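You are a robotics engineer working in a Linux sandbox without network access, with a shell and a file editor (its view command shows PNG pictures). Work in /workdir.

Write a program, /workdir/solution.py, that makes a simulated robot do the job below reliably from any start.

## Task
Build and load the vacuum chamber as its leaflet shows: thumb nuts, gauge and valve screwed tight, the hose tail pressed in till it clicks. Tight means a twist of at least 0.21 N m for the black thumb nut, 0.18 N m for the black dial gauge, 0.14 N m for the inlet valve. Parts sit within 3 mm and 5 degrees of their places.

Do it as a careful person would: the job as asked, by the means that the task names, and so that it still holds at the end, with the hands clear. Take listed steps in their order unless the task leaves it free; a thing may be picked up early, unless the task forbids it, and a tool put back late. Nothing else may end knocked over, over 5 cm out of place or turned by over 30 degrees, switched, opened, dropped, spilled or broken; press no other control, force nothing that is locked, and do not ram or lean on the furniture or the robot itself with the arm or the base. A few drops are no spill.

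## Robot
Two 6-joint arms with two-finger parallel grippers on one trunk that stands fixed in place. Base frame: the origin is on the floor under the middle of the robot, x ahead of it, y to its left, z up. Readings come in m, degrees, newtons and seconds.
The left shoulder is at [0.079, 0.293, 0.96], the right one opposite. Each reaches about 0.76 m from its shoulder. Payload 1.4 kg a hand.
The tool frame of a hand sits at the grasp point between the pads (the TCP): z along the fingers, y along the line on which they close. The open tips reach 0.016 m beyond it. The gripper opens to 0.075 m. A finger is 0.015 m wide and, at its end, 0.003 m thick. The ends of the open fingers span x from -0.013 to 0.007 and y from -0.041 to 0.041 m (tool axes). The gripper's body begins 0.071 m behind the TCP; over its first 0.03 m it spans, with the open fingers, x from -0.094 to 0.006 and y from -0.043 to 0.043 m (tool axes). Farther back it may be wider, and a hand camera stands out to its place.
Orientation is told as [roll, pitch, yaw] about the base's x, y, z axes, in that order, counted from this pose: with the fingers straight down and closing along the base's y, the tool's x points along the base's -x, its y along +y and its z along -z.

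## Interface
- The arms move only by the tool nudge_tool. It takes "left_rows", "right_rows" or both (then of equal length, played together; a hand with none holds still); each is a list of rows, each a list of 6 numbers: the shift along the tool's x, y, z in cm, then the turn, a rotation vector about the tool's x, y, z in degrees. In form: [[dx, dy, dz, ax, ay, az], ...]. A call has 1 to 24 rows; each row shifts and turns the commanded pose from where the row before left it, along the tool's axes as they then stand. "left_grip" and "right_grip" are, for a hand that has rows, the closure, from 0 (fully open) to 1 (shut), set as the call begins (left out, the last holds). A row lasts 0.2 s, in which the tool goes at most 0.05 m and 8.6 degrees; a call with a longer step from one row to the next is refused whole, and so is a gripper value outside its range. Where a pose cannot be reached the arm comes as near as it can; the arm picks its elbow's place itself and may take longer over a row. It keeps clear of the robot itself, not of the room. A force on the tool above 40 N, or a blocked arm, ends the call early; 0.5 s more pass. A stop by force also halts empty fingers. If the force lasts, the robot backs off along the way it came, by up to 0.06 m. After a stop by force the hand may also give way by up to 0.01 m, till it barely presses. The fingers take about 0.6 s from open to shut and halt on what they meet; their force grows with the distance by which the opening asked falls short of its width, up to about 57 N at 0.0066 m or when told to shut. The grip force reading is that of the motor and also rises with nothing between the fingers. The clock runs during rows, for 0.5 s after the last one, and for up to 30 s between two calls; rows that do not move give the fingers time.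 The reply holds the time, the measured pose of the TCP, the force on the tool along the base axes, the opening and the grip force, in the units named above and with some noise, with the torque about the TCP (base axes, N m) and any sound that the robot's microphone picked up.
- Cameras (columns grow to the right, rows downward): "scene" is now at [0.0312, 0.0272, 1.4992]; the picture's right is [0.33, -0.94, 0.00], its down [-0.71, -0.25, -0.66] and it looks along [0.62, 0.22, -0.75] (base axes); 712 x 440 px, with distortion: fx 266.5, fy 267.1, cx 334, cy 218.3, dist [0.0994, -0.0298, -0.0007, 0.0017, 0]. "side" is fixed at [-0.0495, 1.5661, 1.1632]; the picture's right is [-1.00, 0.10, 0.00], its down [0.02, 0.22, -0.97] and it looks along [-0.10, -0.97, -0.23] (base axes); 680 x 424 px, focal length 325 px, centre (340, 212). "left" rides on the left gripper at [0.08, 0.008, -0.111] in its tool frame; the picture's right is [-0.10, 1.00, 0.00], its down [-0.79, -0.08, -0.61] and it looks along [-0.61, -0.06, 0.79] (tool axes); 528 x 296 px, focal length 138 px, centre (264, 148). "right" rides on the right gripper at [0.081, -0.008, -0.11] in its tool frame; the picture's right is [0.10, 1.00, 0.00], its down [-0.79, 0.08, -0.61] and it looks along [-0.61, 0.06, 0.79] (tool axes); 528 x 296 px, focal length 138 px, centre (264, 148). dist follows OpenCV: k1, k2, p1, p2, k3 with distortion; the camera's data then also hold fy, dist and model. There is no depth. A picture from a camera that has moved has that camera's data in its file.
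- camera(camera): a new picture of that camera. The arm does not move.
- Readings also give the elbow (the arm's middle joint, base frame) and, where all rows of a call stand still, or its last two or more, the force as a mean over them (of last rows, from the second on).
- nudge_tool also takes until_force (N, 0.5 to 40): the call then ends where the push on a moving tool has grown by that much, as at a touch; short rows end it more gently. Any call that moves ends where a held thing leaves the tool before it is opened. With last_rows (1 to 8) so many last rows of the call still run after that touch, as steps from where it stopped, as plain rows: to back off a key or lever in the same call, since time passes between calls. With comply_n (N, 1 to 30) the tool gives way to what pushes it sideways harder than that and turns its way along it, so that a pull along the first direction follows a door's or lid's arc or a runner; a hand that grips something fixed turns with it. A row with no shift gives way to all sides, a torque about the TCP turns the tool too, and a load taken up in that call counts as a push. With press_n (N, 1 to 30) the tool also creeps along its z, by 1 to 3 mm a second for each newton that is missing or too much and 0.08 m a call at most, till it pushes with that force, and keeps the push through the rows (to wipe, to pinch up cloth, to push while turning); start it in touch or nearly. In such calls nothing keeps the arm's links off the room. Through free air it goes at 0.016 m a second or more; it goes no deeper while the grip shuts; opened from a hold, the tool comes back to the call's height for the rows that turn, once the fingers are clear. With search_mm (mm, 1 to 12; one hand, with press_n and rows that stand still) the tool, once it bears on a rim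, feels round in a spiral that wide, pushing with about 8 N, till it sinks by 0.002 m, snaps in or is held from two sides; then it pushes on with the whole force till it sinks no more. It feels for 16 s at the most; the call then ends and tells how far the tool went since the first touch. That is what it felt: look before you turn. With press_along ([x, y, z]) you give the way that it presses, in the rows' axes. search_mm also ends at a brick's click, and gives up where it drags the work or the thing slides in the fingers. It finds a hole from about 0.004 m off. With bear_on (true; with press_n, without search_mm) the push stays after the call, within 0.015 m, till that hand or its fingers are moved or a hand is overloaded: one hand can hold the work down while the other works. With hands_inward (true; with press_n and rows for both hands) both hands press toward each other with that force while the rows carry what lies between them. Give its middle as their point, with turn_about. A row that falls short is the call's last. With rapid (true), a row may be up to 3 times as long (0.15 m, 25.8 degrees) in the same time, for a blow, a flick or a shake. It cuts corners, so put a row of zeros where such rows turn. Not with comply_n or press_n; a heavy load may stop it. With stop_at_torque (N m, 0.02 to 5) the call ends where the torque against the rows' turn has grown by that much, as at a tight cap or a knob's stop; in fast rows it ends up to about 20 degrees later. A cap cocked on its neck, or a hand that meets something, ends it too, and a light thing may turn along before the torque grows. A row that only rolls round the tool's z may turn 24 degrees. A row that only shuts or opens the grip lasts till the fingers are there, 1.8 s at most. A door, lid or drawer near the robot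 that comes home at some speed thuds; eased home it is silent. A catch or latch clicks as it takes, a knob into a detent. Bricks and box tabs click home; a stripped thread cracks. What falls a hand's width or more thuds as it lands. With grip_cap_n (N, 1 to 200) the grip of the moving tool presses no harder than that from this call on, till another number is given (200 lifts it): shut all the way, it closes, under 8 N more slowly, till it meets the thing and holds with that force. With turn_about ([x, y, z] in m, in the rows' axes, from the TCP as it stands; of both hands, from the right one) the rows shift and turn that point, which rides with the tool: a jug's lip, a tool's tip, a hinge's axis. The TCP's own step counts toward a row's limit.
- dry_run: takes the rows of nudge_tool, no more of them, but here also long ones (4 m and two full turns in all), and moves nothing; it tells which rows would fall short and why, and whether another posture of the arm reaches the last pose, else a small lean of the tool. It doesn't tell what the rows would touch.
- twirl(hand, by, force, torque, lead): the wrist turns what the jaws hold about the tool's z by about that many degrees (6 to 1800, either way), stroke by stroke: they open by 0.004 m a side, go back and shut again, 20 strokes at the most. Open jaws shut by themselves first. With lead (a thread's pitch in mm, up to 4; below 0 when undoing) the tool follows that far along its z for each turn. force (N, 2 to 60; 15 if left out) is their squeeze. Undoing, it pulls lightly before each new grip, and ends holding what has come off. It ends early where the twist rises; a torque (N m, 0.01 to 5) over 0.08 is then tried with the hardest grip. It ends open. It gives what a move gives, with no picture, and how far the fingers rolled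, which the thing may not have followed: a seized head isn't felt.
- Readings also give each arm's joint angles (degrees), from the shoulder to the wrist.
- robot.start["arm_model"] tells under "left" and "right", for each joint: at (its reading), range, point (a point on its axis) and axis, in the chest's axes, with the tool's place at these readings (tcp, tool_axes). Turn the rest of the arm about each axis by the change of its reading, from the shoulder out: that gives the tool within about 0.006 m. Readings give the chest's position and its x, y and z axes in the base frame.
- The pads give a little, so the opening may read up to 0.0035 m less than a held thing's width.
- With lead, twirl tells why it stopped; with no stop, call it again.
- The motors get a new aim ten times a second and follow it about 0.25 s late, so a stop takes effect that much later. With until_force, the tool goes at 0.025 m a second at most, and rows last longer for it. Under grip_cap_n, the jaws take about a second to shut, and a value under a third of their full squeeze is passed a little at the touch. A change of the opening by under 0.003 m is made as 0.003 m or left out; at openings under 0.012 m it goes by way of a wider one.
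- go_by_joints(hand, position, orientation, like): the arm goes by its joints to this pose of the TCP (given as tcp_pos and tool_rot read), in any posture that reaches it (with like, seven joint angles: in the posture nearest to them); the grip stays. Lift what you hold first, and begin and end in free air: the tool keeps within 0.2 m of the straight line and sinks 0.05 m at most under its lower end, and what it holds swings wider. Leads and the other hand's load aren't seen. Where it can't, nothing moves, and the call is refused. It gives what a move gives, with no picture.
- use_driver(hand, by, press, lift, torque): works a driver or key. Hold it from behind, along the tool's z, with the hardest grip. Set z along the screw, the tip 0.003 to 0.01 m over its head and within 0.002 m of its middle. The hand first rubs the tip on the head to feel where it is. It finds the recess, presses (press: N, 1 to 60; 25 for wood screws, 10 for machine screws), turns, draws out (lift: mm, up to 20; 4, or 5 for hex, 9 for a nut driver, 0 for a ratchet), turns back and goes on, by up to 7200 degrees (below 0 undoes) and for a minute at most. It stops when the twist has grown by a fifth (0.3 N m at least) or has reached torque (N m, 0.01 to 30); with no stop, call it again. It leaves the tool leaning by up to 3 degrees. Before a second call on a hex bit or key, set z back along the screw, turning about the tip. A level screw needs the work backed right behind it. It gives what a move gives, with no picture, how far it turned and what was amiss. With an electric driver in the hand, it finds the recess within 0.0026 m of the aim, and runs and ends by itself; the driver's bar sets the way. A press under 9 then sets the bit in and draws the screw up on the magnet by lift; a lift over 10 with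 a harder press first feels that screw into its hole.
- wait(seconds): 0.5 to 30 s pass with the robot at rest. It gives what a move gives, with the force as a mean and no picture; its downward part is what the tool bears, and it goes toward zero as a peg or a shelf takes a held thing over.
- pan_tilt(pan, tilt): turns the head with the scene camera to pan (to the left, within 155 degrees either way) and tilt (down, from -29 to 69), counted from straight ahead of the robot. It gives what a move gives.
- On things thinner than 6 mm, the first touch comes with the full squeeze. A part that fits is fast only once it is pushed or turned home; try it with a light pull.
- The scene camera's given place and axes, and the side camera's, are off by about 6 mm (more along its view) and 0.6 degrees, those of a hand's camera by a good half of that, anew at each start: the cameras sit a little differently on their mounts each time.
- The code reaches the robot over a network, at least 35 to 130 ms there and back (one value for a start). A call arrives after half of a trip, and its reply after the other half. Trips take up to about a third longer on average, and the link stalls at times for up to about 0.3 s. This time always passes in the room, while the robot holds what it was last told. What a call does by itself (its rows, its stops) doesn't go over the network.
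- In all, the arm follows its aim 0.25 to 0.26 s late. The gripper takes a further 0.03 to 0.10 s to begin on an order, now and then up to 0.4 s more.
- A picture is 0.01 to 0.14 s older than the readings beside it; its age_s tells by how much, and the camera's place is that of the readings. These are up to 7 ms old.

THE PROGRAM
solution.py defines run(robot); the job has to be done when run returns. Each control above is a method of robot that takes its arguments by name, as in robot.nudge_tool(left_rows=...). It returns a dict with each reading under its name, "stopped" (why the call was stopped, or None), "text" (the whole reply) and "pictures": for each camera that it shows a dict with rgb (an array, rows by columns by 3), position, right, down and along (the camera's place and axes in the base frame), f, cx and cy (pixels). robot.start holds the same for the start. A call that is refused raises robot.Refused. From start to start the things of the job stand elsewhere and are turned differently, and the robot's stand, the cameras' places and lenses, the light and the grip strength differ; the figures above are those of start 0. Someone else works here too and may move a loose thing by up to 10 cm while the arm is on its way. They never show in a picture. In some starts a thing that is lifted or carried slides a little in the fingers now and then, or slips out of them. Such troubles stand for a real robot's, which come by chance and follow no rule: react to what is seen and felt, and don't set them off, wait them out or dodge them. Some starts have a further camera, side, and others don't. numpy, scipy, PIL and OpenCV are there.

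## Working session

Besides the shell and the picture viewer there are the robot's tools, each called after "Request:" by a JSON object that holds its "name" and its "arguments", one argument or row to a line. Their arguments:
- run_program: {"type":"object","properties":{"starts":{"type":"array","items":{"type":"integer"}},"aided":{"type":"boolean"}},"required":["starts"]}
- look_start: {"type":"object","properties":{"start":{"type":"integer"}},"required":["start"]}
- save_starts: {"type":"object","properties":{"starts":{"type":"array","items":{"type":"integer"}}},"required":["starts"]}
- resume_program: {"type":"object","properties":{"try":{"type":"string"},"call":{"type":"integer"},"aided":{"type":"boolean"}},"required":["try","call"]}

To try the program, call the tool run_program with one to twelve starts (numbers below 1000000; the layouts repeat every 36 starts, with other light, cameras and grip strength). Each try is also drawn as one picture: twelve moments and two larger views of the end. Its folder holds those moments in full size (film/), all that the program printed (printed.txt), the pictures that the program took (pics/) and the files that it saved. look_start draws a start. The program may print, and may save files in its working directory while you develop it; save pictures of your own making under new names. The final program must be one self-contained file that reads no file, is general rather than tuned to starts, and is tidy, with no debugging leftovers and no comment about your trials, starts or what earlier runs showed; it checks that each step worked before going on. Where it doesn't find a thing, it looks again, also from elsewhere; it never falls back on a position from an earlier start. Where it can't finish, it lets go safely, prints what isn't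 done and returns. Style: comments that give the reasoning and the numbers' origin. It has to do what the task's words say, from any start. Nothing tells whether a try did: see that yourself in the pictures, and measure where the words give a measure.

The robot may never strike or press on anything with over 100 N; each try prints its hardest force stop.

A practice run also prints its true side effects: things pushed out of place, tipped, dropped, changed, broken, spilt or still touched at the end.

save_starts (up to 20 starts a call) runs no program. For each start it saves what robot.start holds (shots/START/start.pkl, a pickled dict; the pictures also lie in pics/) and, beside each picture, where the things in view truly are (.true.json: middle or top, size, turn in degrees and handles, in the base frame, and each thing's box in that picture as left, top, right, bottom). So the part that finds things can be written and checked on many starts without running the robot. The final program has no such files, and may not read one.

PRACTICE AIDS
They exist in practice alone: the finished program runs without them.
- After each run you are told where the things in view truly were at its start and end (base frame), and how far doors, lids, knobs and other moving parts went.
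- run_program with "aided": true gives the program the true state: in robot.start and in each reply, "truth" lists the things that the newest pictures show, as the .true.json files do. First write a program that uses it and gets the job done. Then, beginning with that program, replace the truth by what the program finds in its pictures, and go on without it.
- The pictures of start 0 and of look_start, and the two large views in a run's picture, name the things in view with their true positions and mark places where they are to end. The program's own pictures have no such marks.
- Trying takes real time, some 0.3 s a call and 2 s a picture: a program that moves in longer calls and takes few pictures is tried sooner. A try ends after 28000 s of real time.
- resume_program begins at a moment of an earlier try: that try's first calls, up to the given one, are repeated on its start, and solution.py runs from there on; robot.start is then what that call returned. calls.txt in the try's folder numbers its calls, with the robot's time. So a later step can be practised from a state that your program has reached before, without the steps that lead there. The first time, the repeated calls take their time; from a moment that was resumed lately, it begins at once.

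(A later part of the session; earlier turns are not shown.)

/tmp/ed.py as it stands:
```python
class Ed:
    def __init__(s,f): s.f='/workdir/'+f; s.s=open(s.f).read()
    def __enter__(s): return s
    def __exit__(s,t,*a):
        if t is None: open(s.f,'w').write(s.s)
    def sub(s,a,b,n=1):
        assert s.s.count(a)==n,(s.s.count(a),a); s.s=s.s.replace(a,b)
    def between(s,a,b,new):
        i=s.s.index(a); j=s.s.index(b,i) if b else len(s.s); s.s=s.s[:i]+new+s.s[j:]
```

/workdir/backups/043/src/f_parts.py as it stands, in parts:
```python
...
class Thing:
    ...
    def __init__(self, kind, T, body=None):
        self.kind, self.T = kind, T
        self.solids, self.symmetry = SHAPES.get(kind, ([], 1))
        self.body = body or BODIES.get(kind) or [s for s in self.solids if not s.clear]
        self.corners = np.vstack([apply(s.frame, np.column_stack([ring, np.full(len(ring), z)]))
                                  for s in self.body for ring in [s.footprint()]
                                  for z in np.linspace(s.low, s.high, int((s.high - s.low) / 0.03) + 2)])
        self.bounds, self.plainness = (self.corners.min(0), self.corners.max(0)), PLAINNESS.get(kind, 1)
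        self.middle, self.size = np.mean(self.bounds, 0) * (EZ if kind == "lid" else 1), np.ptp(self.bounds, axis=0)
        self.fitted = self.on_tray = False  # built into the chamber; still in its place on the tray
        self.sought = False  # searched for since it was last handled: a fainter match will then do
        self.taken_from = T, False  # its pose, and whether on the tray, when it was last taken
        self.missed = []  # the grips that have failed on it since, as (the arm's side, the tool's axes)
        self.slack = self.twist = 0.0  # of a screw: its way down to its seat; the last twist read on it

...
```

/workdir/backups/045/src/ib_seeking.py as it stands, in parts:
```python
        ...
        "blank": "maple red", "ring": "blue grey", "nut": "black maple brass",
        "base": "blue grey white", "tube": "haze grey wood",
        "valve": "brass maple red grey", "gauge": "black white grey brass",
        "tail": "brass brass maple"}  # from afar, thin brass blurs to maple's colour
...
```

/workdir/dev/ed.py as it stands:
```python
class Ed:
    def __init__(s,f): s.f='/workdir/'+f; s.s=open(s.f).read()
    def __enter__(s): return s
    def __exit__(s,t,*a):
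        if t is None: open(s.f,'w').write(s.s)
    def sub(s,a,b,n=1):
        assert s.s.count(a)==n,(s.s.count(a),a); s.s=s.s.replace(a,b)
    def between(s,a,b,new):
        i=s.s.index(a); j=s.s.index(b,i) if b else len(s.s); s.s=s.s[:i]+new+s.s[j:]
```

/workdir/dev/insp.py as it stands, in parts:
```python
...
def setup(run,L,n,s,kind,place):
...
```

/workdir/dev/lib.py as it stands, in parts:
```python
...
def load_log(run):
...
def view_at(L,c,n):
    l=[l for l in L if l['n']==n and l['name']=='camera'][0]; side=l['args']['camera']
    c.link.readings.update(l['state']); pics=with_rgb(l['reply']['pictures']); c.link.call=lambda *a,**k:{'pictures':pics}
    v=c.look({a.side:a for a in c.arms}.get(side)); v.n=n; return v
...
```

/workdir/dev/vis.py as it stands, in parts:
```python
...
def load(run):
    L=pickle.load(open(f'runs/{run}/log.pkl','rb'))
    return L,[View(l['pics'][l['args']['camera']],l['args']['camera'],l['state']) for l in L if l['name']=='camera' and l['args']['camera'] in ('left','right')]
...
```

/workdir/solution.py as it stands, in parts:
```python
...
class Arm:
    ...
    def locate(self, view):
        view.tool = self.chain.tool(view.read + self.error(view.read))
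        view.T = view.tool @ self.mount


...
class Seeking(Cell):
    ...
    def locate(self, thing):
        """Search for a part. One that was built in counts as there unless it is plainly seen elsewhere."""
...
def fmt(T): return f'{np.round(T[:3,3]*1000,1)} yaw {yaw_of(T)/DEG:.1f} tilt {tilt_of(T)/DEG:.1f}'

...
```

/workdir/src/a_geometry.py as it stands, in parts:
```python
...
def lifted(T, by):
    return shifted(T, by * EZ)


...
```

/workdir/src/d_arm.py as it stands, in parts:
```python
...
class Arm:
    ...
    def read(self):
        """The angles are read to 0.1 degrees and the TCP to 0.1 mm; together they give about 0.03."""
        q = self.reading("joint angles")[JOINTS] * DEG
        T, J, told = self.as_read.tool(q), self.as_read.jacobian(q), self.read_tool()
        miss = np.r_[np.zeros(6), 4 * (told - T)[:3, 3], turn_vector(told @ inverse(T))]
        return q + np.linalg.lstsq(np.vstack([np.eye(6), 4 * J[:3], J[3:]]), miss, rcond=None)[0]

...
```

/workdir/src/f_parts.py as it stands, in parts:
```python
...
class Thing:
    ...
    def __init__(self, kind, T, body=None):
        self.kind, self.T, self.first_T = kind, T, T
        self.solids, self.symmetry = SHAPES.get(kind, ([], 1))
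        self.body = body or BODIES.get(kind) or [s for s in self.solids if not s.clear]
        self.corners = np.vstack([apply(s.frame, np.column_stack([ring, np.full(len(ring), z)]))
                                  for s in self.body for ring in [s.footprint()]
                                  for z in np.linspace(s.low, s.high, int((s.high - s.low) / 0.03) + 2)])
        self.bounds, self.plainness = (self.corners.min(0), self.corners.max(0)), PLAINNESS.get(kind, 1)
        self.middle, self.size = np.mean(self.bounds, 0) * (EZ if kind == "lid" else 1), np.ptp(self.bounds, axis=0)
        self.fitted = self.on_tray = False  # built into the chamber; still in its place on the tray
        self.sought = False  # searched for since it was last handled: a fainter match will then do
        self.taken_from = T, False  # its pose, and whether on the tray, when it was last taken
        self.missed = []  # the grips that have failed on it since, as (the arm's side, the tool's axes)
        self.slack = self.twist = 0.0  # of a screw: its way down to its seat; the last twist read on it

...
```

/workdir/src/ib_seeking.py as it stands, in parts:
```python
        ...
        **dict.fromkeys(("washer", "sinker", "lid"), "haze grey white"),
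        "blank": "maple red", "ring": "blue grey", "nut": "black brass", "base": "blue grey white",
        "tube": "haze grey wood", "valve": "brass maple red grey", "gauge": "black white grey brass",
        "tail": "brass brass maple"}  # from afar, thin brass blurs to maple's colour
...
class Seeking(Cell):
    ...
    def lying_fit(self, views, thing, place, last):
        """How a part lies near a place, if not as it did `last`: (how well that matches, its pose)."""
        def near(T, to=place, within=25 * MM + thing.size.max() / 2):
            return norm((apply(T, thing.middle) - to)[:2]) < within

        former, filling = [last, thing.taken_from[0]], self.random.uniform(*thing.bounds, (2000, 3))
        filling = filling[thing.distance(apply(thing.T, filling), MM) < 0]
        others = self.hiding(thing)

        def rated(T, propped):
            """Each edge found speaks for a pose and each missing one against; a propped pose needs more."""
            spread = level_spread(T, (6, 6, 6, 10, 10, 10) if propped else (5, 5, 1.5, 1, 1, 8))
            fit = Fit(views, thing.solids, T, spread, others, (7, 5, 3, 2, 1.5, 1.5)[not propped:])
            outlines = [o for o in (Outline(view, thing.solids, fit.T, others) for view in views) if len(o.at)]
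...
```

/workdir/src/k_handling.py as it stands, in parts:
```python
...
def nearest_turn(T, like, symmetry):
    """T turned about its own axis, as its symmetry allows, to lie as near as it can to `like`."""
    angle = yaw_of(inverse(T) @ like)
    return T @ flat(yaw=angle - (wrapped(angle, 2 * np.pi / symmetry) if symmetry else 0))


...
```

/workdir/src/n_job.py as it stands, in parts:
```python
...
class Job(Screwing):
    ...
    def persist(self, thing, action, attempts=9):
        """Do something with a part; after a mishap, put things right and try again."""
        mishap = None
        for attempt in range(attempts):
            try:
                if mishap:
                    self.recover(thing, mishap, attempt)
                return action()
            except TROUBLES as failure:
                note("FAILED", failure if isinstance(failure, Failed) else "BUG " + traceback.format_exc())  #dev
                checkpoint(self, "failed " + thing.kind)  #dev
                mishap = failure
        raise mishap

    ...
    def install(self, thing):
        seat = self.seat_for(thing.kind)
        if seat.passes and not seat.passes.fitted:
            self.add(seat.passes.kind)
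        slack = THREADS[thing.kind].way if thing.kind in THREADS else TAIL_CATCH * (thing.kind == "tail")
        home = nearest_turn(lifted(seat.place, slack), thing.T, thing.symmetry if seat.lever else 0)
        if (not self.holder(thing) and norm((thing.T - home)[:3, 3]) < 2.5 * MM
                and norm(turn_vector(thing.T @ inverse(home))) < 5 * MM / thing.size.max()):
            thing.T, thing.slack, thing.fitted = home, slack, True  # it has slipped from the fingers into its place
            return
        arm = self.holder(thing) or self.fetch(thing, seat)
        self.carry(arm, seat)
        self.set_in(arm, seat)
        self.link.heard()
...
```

View /tmp/m.png

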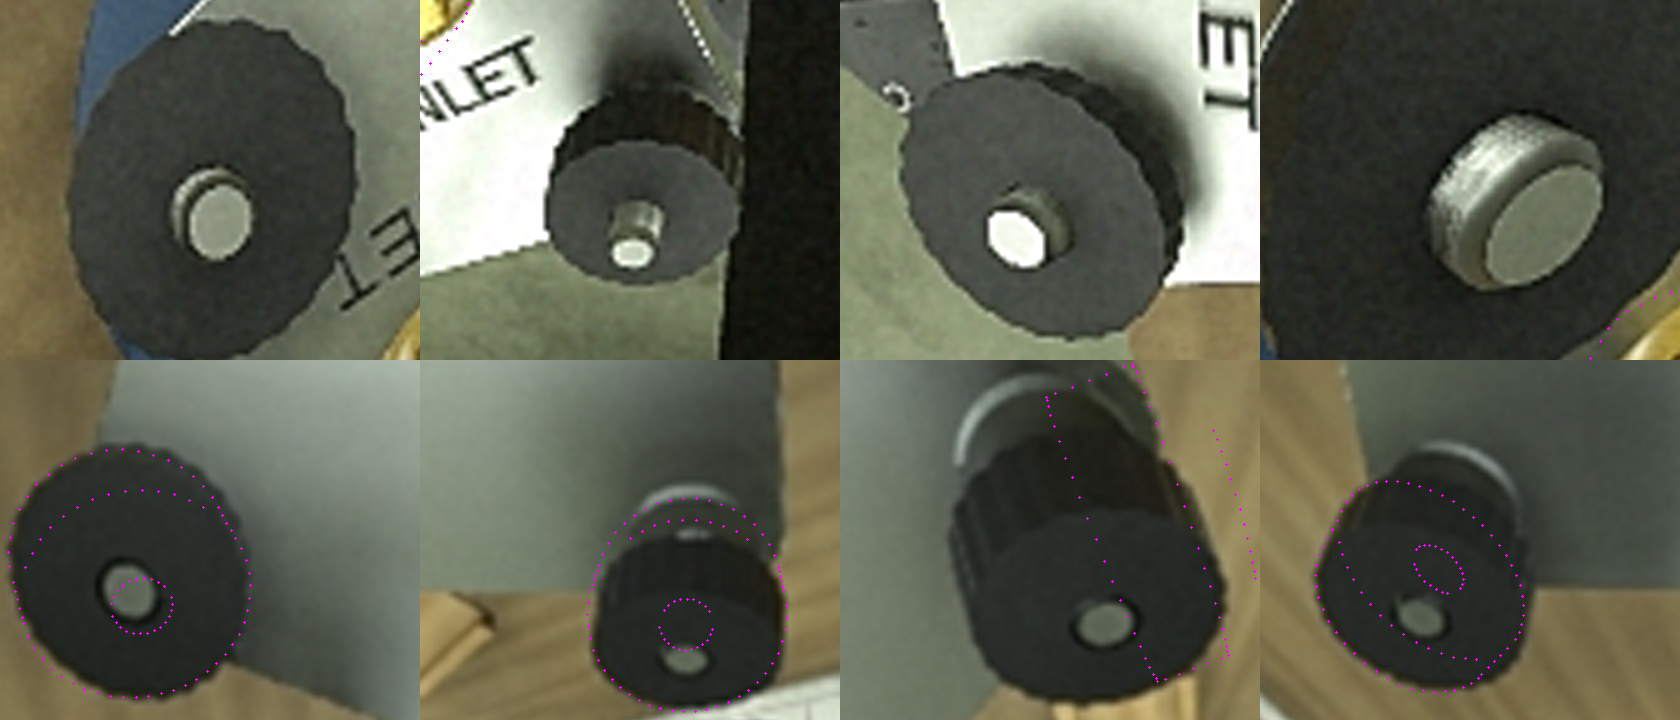

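```bash
cd /workdir && cat > /tmp/e4.py <<'EOF'
exec(open('dev/ed.py').read())
with Ed('src/ib_seeking.py') as e:
    e.sub(''' "nut": "black brass", "base": "blue grey white",
        "tube": "haze grey wood", "valve"''',''' "base": "blue grey white", "tube": "haze grey wood",
        "valve"''')
    e.sub("[last, thing.taken_from[0]], self.random","[last, thing.taken_from[0], thing.home], self.random")
with Ed('src/f_parts.py') as e:
    e.sub('''        self.kind, self.T, self.first_T = kind, T, T
''','''        self.kind, self.T = kind, T
        self.first_T = self.home = T  # its pose at the start, and in the seat that it was last bound for
''')
with Ed('src/n_job.py') as e:
    e.sub("        home = nearest_turn(lifted(seat.place, slack)","        home = thing.home = nearest_turn(lifted(seat.place, slack)")
EOF
python /tmp/e4.py; grep -n "first_T\|taken_from" dev/tail.py | cut -c1-200; sed -n 1,200p dev/tail.py | cut -c1-220; cat dev/full.py; cat build.py
```

```text
import pickle, time, traceback, base64, zlib, io
np.set_printoptions(precision=2,suppress=True,linewidth=200)
LOG=[]; NOTES=[]; STATE=None; CALLS=[0]; T0=time.time()
def _slim(r):
    r={k:v for k,v in r.items() if k not in('arm_model',) and not (k=='text' and len(LOG)==0)}
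    if r.get('pictures'): r['pictures']={c:{k:v for k,v in p.items() if k!='rgb'} for c,p in r['pictures'].items()}
    return r
def _call(self,name,**arguments):
    if not LOG: LOG.append(dict(name='start',n=CALLS[0],args={},reply=_slim(self.robot.start)))
    try: reply=getattr(self.robot,name)(**arguments)
    except self.robot.Refused as refusal:
        CALLS[0]+=1; note('REFUSED',name,str(refusal)[:200]); raise Failed(f"{name} was refused: {refusal}") from None
    CALLS[0]+=1; LOG.append(dict(name=name,n=CALLS[0],args=arguments,reply=_slim(reply),wall=time.time()-T0))
    extra=[l for l in reply.get('text','').split('\n') if l and not l.startswith(('stops so far','clock','left_','right_','chest','head','left joints','right joints'))]
    if extra and name!='camera': note('   ~',' | '.join(extra)[:400])
    self.readings.update(reply); self.sounds+=str(reply.get('heard') or ''); return reply
Link.call=_call
def note(*a):
    NOTES.append(f'{CALLS[0]:4d} '+' '.join(f'{x:.2f}' if isinstance(x,float) else str(x) for x in a))
    with open('notes.txt','a') as f: f.write(NOTES[-1]+'\n')
def save_log(): pickle.dump(LOG,open('log.pkl','wb')); pickle.dump(SNAPS,open('snaps.pkl','wb'))
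def guarded(f):
    def run(robot):
        try: f(robot)
        except Exception: note(traceback.format_exc()); print(traceback.format_exc()[-700:])
        finally: note('wall',time.time()-T0,'cpu',time.process_time()); save_log()
    return run
ARM_DEFAULTS={"flex":FLEX.copy(),"grasp":None,"corrections":{},"astray":False,"left_over":np.eye(4),"trail":TRAIL.copy(),"slides":np.zeros(6)}
def dump(cell):
    d={k:v for k,v in cell.__dict__.items() if k not in('link','arms','things','survey_views','first_views','all_fits') and isinstance(v,(int,float,str,list,dict,tuple,np.ndarray,type(None)))}
    ix=lambda t: None if t is None else cell.things.index(t)
    return dict(cell=d,n=CALLS[0],readings=_slim(cell.link.readings),things=[{k:v for k,v in t.__dict__.items() if k not in('solids','body','corners','bounds','symmetry','middle','size')} for t in cell.things],
        arms=[{**{k:v for k,v in a.__dict__.items() if k not in('link','chain','as_read','held','grasp')},'root':a.chain.root,'tilt':a.chain.tilt,'held':ix(a.held),'grasp':getattr(a,'grasp',None) and a.grasp.__dict__} fo
def checkpoint(cell,label=''):
    pickle.dump(dump(cell),open(f'state_{CALLS[0]}.pkl','wb')); note('CHECKPOINT',label,'wall',round(time.time()-T0),'clock',cell.link.readings.get('clock'))
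SNAPS=[]
def snapshot(cell,seat,eyes):
    d=copy.deepcopy({k:v for k,v in dump(cell).items() if k!='readings'}); d['readings']={}
    d['seat']={**{k:copy.deepcopy(v) for k,v in seat.__dict__.items() if k not in('target','eyes','passes')},'kind':seat.target.kind,'T':seat.target.T.copy(),'eyes':[a.side for a in eyes]}; SNAPS.append(d)
def undump(cls,robot,d):
    cell=cls.__new__(cls); cell.__dict__.update(d['cell']); cell.link=Link(robot); cell.link.readings={**d['readings'],**cell.link.readings}; CALLS[0]=d['n']; cell.things=[]; cell.arms=[]; cell.random=np.random.default_r
    for t in d['things']: cell.things.append(Thing(t['kind'],t['T'])); cell.things[-1].__dict__.update(t)
    for a in d['arms']:
        a=dict(a); arm=Arm.__new__(Arm); arm.link=cell.link; arm.chain=Chain(a['side']); arm.as_read=Chain(a['side']); arm.chain.root=a.pop('root'); arm.chain.tilt=a.pop('tilt',np.eye(3)); arm.__dict__.update(copy.deepco
        if 'friction' in a: arm.kick=np.full((6,2),.3*DEG); arm.astray=True
        arm.held=None if a['held'] is None else cell.things[a['held']]
        if a['grasp']: arm.grasp=Grip.__new__(Grip); arm.grasp.__dict__.update(a['grasp'])
        cell.arms.append(arm)
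    cell.first_views=[]
    for f in d.get('first',[]):
        v=View.__new__(View); v.__dict__.update(f,arm=None,shares=None,hands=[],rgb=cv2.imdecode(f['rgb'],1),free=cv2.imdecode(f['free'],0)); v.balance(v.gains); cell.first_views.append(v)
    return cell
def restore(cls,robot):
    return undump(cls,robot,pickle.loads(zlib.decompress(base64.b64decode(STATE)))) if STATE else None
def fmt(T): return f'{np.round(T[:3,3]*1000,1)} yaw {yaw_of(T)/DEG:.1f} tilt {tilt_of(T)/DEG:.1f}'
_run=run; _recover=Job.recover; MISHAPS=[0]
def _rec(self,*a,**k):
    MISHAPS[0]+=1
    if MISHAPS[0]>12 or self.link.readings.get('clock',0)>3600: self.finish(); raise RuntimeError('dev limit')
    return _recover(self,*a,**k)
Job.recover=_rec
def _t(robot):
    _run(robot); LOG.append(dict(name='camera',n=CALLS[0]+1,args=dict(camera='scene'),reply=_slim(robot.camera(camera='scene')),wall=time.time()-T0))
run=guarded(_t)
"""python build.py [final | dev] [extra.py] [--state file.pkl]"""
import sys, glob, re, base64, zlib
args=sys.argv[1:]; final='final' in args
text=''.join(open(f).read() for f in sorted(glob.glob('/workdir/src/*.py')))
if final:
    text=''.join(l for l in text.splitlines(True) if not l.rstrip().endswith('#dev'))
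else:
    text+='\n'+open('/workdir/dev/tail.py').read()
    if '--state' in args:
        text+='\nSTATE=%r\n'%base64.b64encode(zlib.compress(open(args[args.index('--state')+1],'rb').read()))
    for a in args:
        if a.endswith('.py'): text+='\n'+open(a).read()
compile(text,'solution.py','exec'); open('/workdir/solution.py','w').write(text); print(len(text.splitlines()),'lines')
```

```bash
cd /workdir && cat > /tmp/e5.py <<'EOF'
exec(open('dev/ed.py').read())
with Ed('src/n_job.py') as e:
    e.sub('''                mishap = failure
''','''                print(f"Trouble with the {thing.kind}: {failure}.")
                mishap = failure
''')
with Ed('dev/tail.py') as e:
    e.sub("shares=None,hands=[]","shares={},hues={},hands=[]")
EOF
python /tmp/e5.py; python build.py dev/full.py; cat dev/mock.py | head -40 | cut -c1-200; time timeout 250 python dev/mock.py 6 dev/full.py 2>&1 | tail -n 8 | cut -c1-200
```

```text
3367 lines
"""kinematic smoke test: python dev/mock.py START [dev/tX.py]"""
exec(open('/workdir/dev/lib.py').read())
import time
S=int(sys.argv[1]); st=pickle.load(open(f'/workdir/shots/{S}/start.pkl','rb')); N=[0,0]
class Robot:
    class Refused(Exception): pass
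    start=st
    def __init__(s):
        s.r=dict(st); s.q={h:np.array(st[h+'_joint angles'])[JOINTS]*DEG for h in('left','right')}; s.cmd={h:Chain(h).tool(s.q[h]) for h in s.q}; s.turns=0
    def out(s,**k): N[0]+=1; return {**s.r,'stopped':None,'text':'','pictures':st['pictures'],**k}
    def nudge_tool(s,**a):
        text=''
        for h in s.q:
            if h+'_rows' not in a: continue
            ch=Chain(h); assert 1<=len(a[h+'_rows'])<=24; N[1]+=len(a[h+'_rows'])*.2+.7
            for r in np.array(a[h+'_rows']).round(2):
                assert np.isfinite(r).all() and norm(r[:3])<=5*(3 if a.get('rapid') else 1) and norm(r[3:])<=8.6*(3 if a.get('rapid') else 1)
                s.cmd[h]=s.cmd[h]@nudged(np.r_[r[:3]/100,r[3:]*DEG]); aim=ch.solve(s.cmd[h]); ld=ch.loads(s.q[h]); w=TRAIL+TRAIL_GROWTH*abs(ld); aim=aim+SAG*ld; s.q[h]=np.clip(s.q[h],aim-w,aim+w)
            T=ch.tool(s.q[h]); j=np.zeros(7); j[JOINTS]=s.q[h]/DEG; g=a[h+'_grip']
            s.r.update({h+'_joint angles':list(j),h+'_tcp_pos':list(T[:3,3]),h+'_tool_rot':list(Rotation.from_matrix(T[:3,:3]@FINGERS_DOWN).as_euler('xyz',degrees=True)),h+'_opening':WIDTH[0] if g>.99
            s.turns+=1; s.r[h+'_moment']=[0,0,.4 if s.turns%7>4 else .05]
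        return s.out(heard='snap' if s.turns%9==0 else None)
    def camera(s,camera): return s.out()
    def pan_tilt(s,**k): return s.out()
    def wait(s,**k): return s.out()
    def go_by_joints(s,hand,**k): s.cmd[hand]=Chain(hand).tool(s.q[hand]); return s.out()
WIDTH=[0]; WEIGHTS.clear()
class Fit:
    def __init__(s,views,solids,T,*a,**k): s.T,s.match,s.seen,s.odds=T,.9,.9,1
_co=Handling.close_on
def close_on(s,arm,t,g): WIDTH[0]=g.width; _co(s,arm,t,g)
Handling.close_on=close_on
_bc=Screwing.best_crank
def best_crank(s,t,*a): k=_bc(s,t,*a); WIDTH[0]=k.grip.width; return k
Screwing.best_crank=best_crank
_lo=Handling.lower
Handling.lower=lambda s,*a:(_lo(s,*a),True)[1]
Outline.best_slide=lambda s,T,r:(np.zeros(3),1)
def survey(s):
    c=load_state('fake',S); s.things,s.front,s.left_end=c.things,c.front,c.left_end
4 DRAG left 12.82 47.00 [-135.    3.    0.] [34.54 29.64 29.8 ]
The chamber is built and loaded.
1123 wall 68.85 cpu 74.32
calls 1123 sim s 2128
real	1m9.372s
user	1m13.989s
sys	0m0.442s
```

```bash
cd /workdir && cat > /tmp/t6.py <<'EOF'
exec(open('/workdir/dev/epi.py').read().split("if sys.argv")[0])
e=[e for e in pickle.load(open('/workdir/dev/epi.pkl','rb')) if e['run']=='045_start75'][0]
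run=e['run']; L=load_log(run); c,t,V=setup(run,L,e['ins'][0],e['s'],e['kind'],e['place']); c.first_views=[]
for n,T,g in e['first']:
    v=view_at(L,c,n); v.T=T; c.first_views.append(v)
pairs=iter([[740,743],[750,752],[755,758],[766,758]]+[[755,758]]*9)
c.lookouts=lambda:(view_at(L,c,n) for n in e['outs']); c.park=lambda a:None
cur=[]
def look(arm):
    if not cur: cur.extend(next(pairs))
    del c.look; v=view_at(L,c,cur.pop(0)); c.look=look; return v
def lookouts():
    for n in e['outs']:
        del c.look; v=view_at(L,c,n); c.look=look; yield v
c.look=look; c.lookouts=lookouts; c.watch=lambda *a,**k:True
c.locate(t); print(fmt(t.T))
EOF
time python /tmp/t6.py && python build.py dev/full.py && mkdir -p backups/046 && cp -r src solution.py backups/046/ && df -h /workdir | tail -1
```

```text
  inspected nut [ 636.27 -113.32  740.  ] 0.00 [ 636.3 -113.3  739.8] yaw -0.0 tilt 0.0
  sightings 0.11 [544. -75. 740.]
  inspected nut [544. -75. 740.] 0.48 [519.4 -88.7 755.9] yaw 123.6 tilt 82.3
  sightings 0.15 [595. -36. 740.]
  inspected nut [595. -36. 740.] 0.98 [592.4 -37.6 741.5] yaw 0.0 tilt 0.4
[592.4 -37.6 739.8] yaw 0.0 tilt 0.0
3367 lines
/dev/vda        252G  6.6G   75G   9% /
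real	0m30.604s
user	0m30.253s
sys	0m0.195s
```

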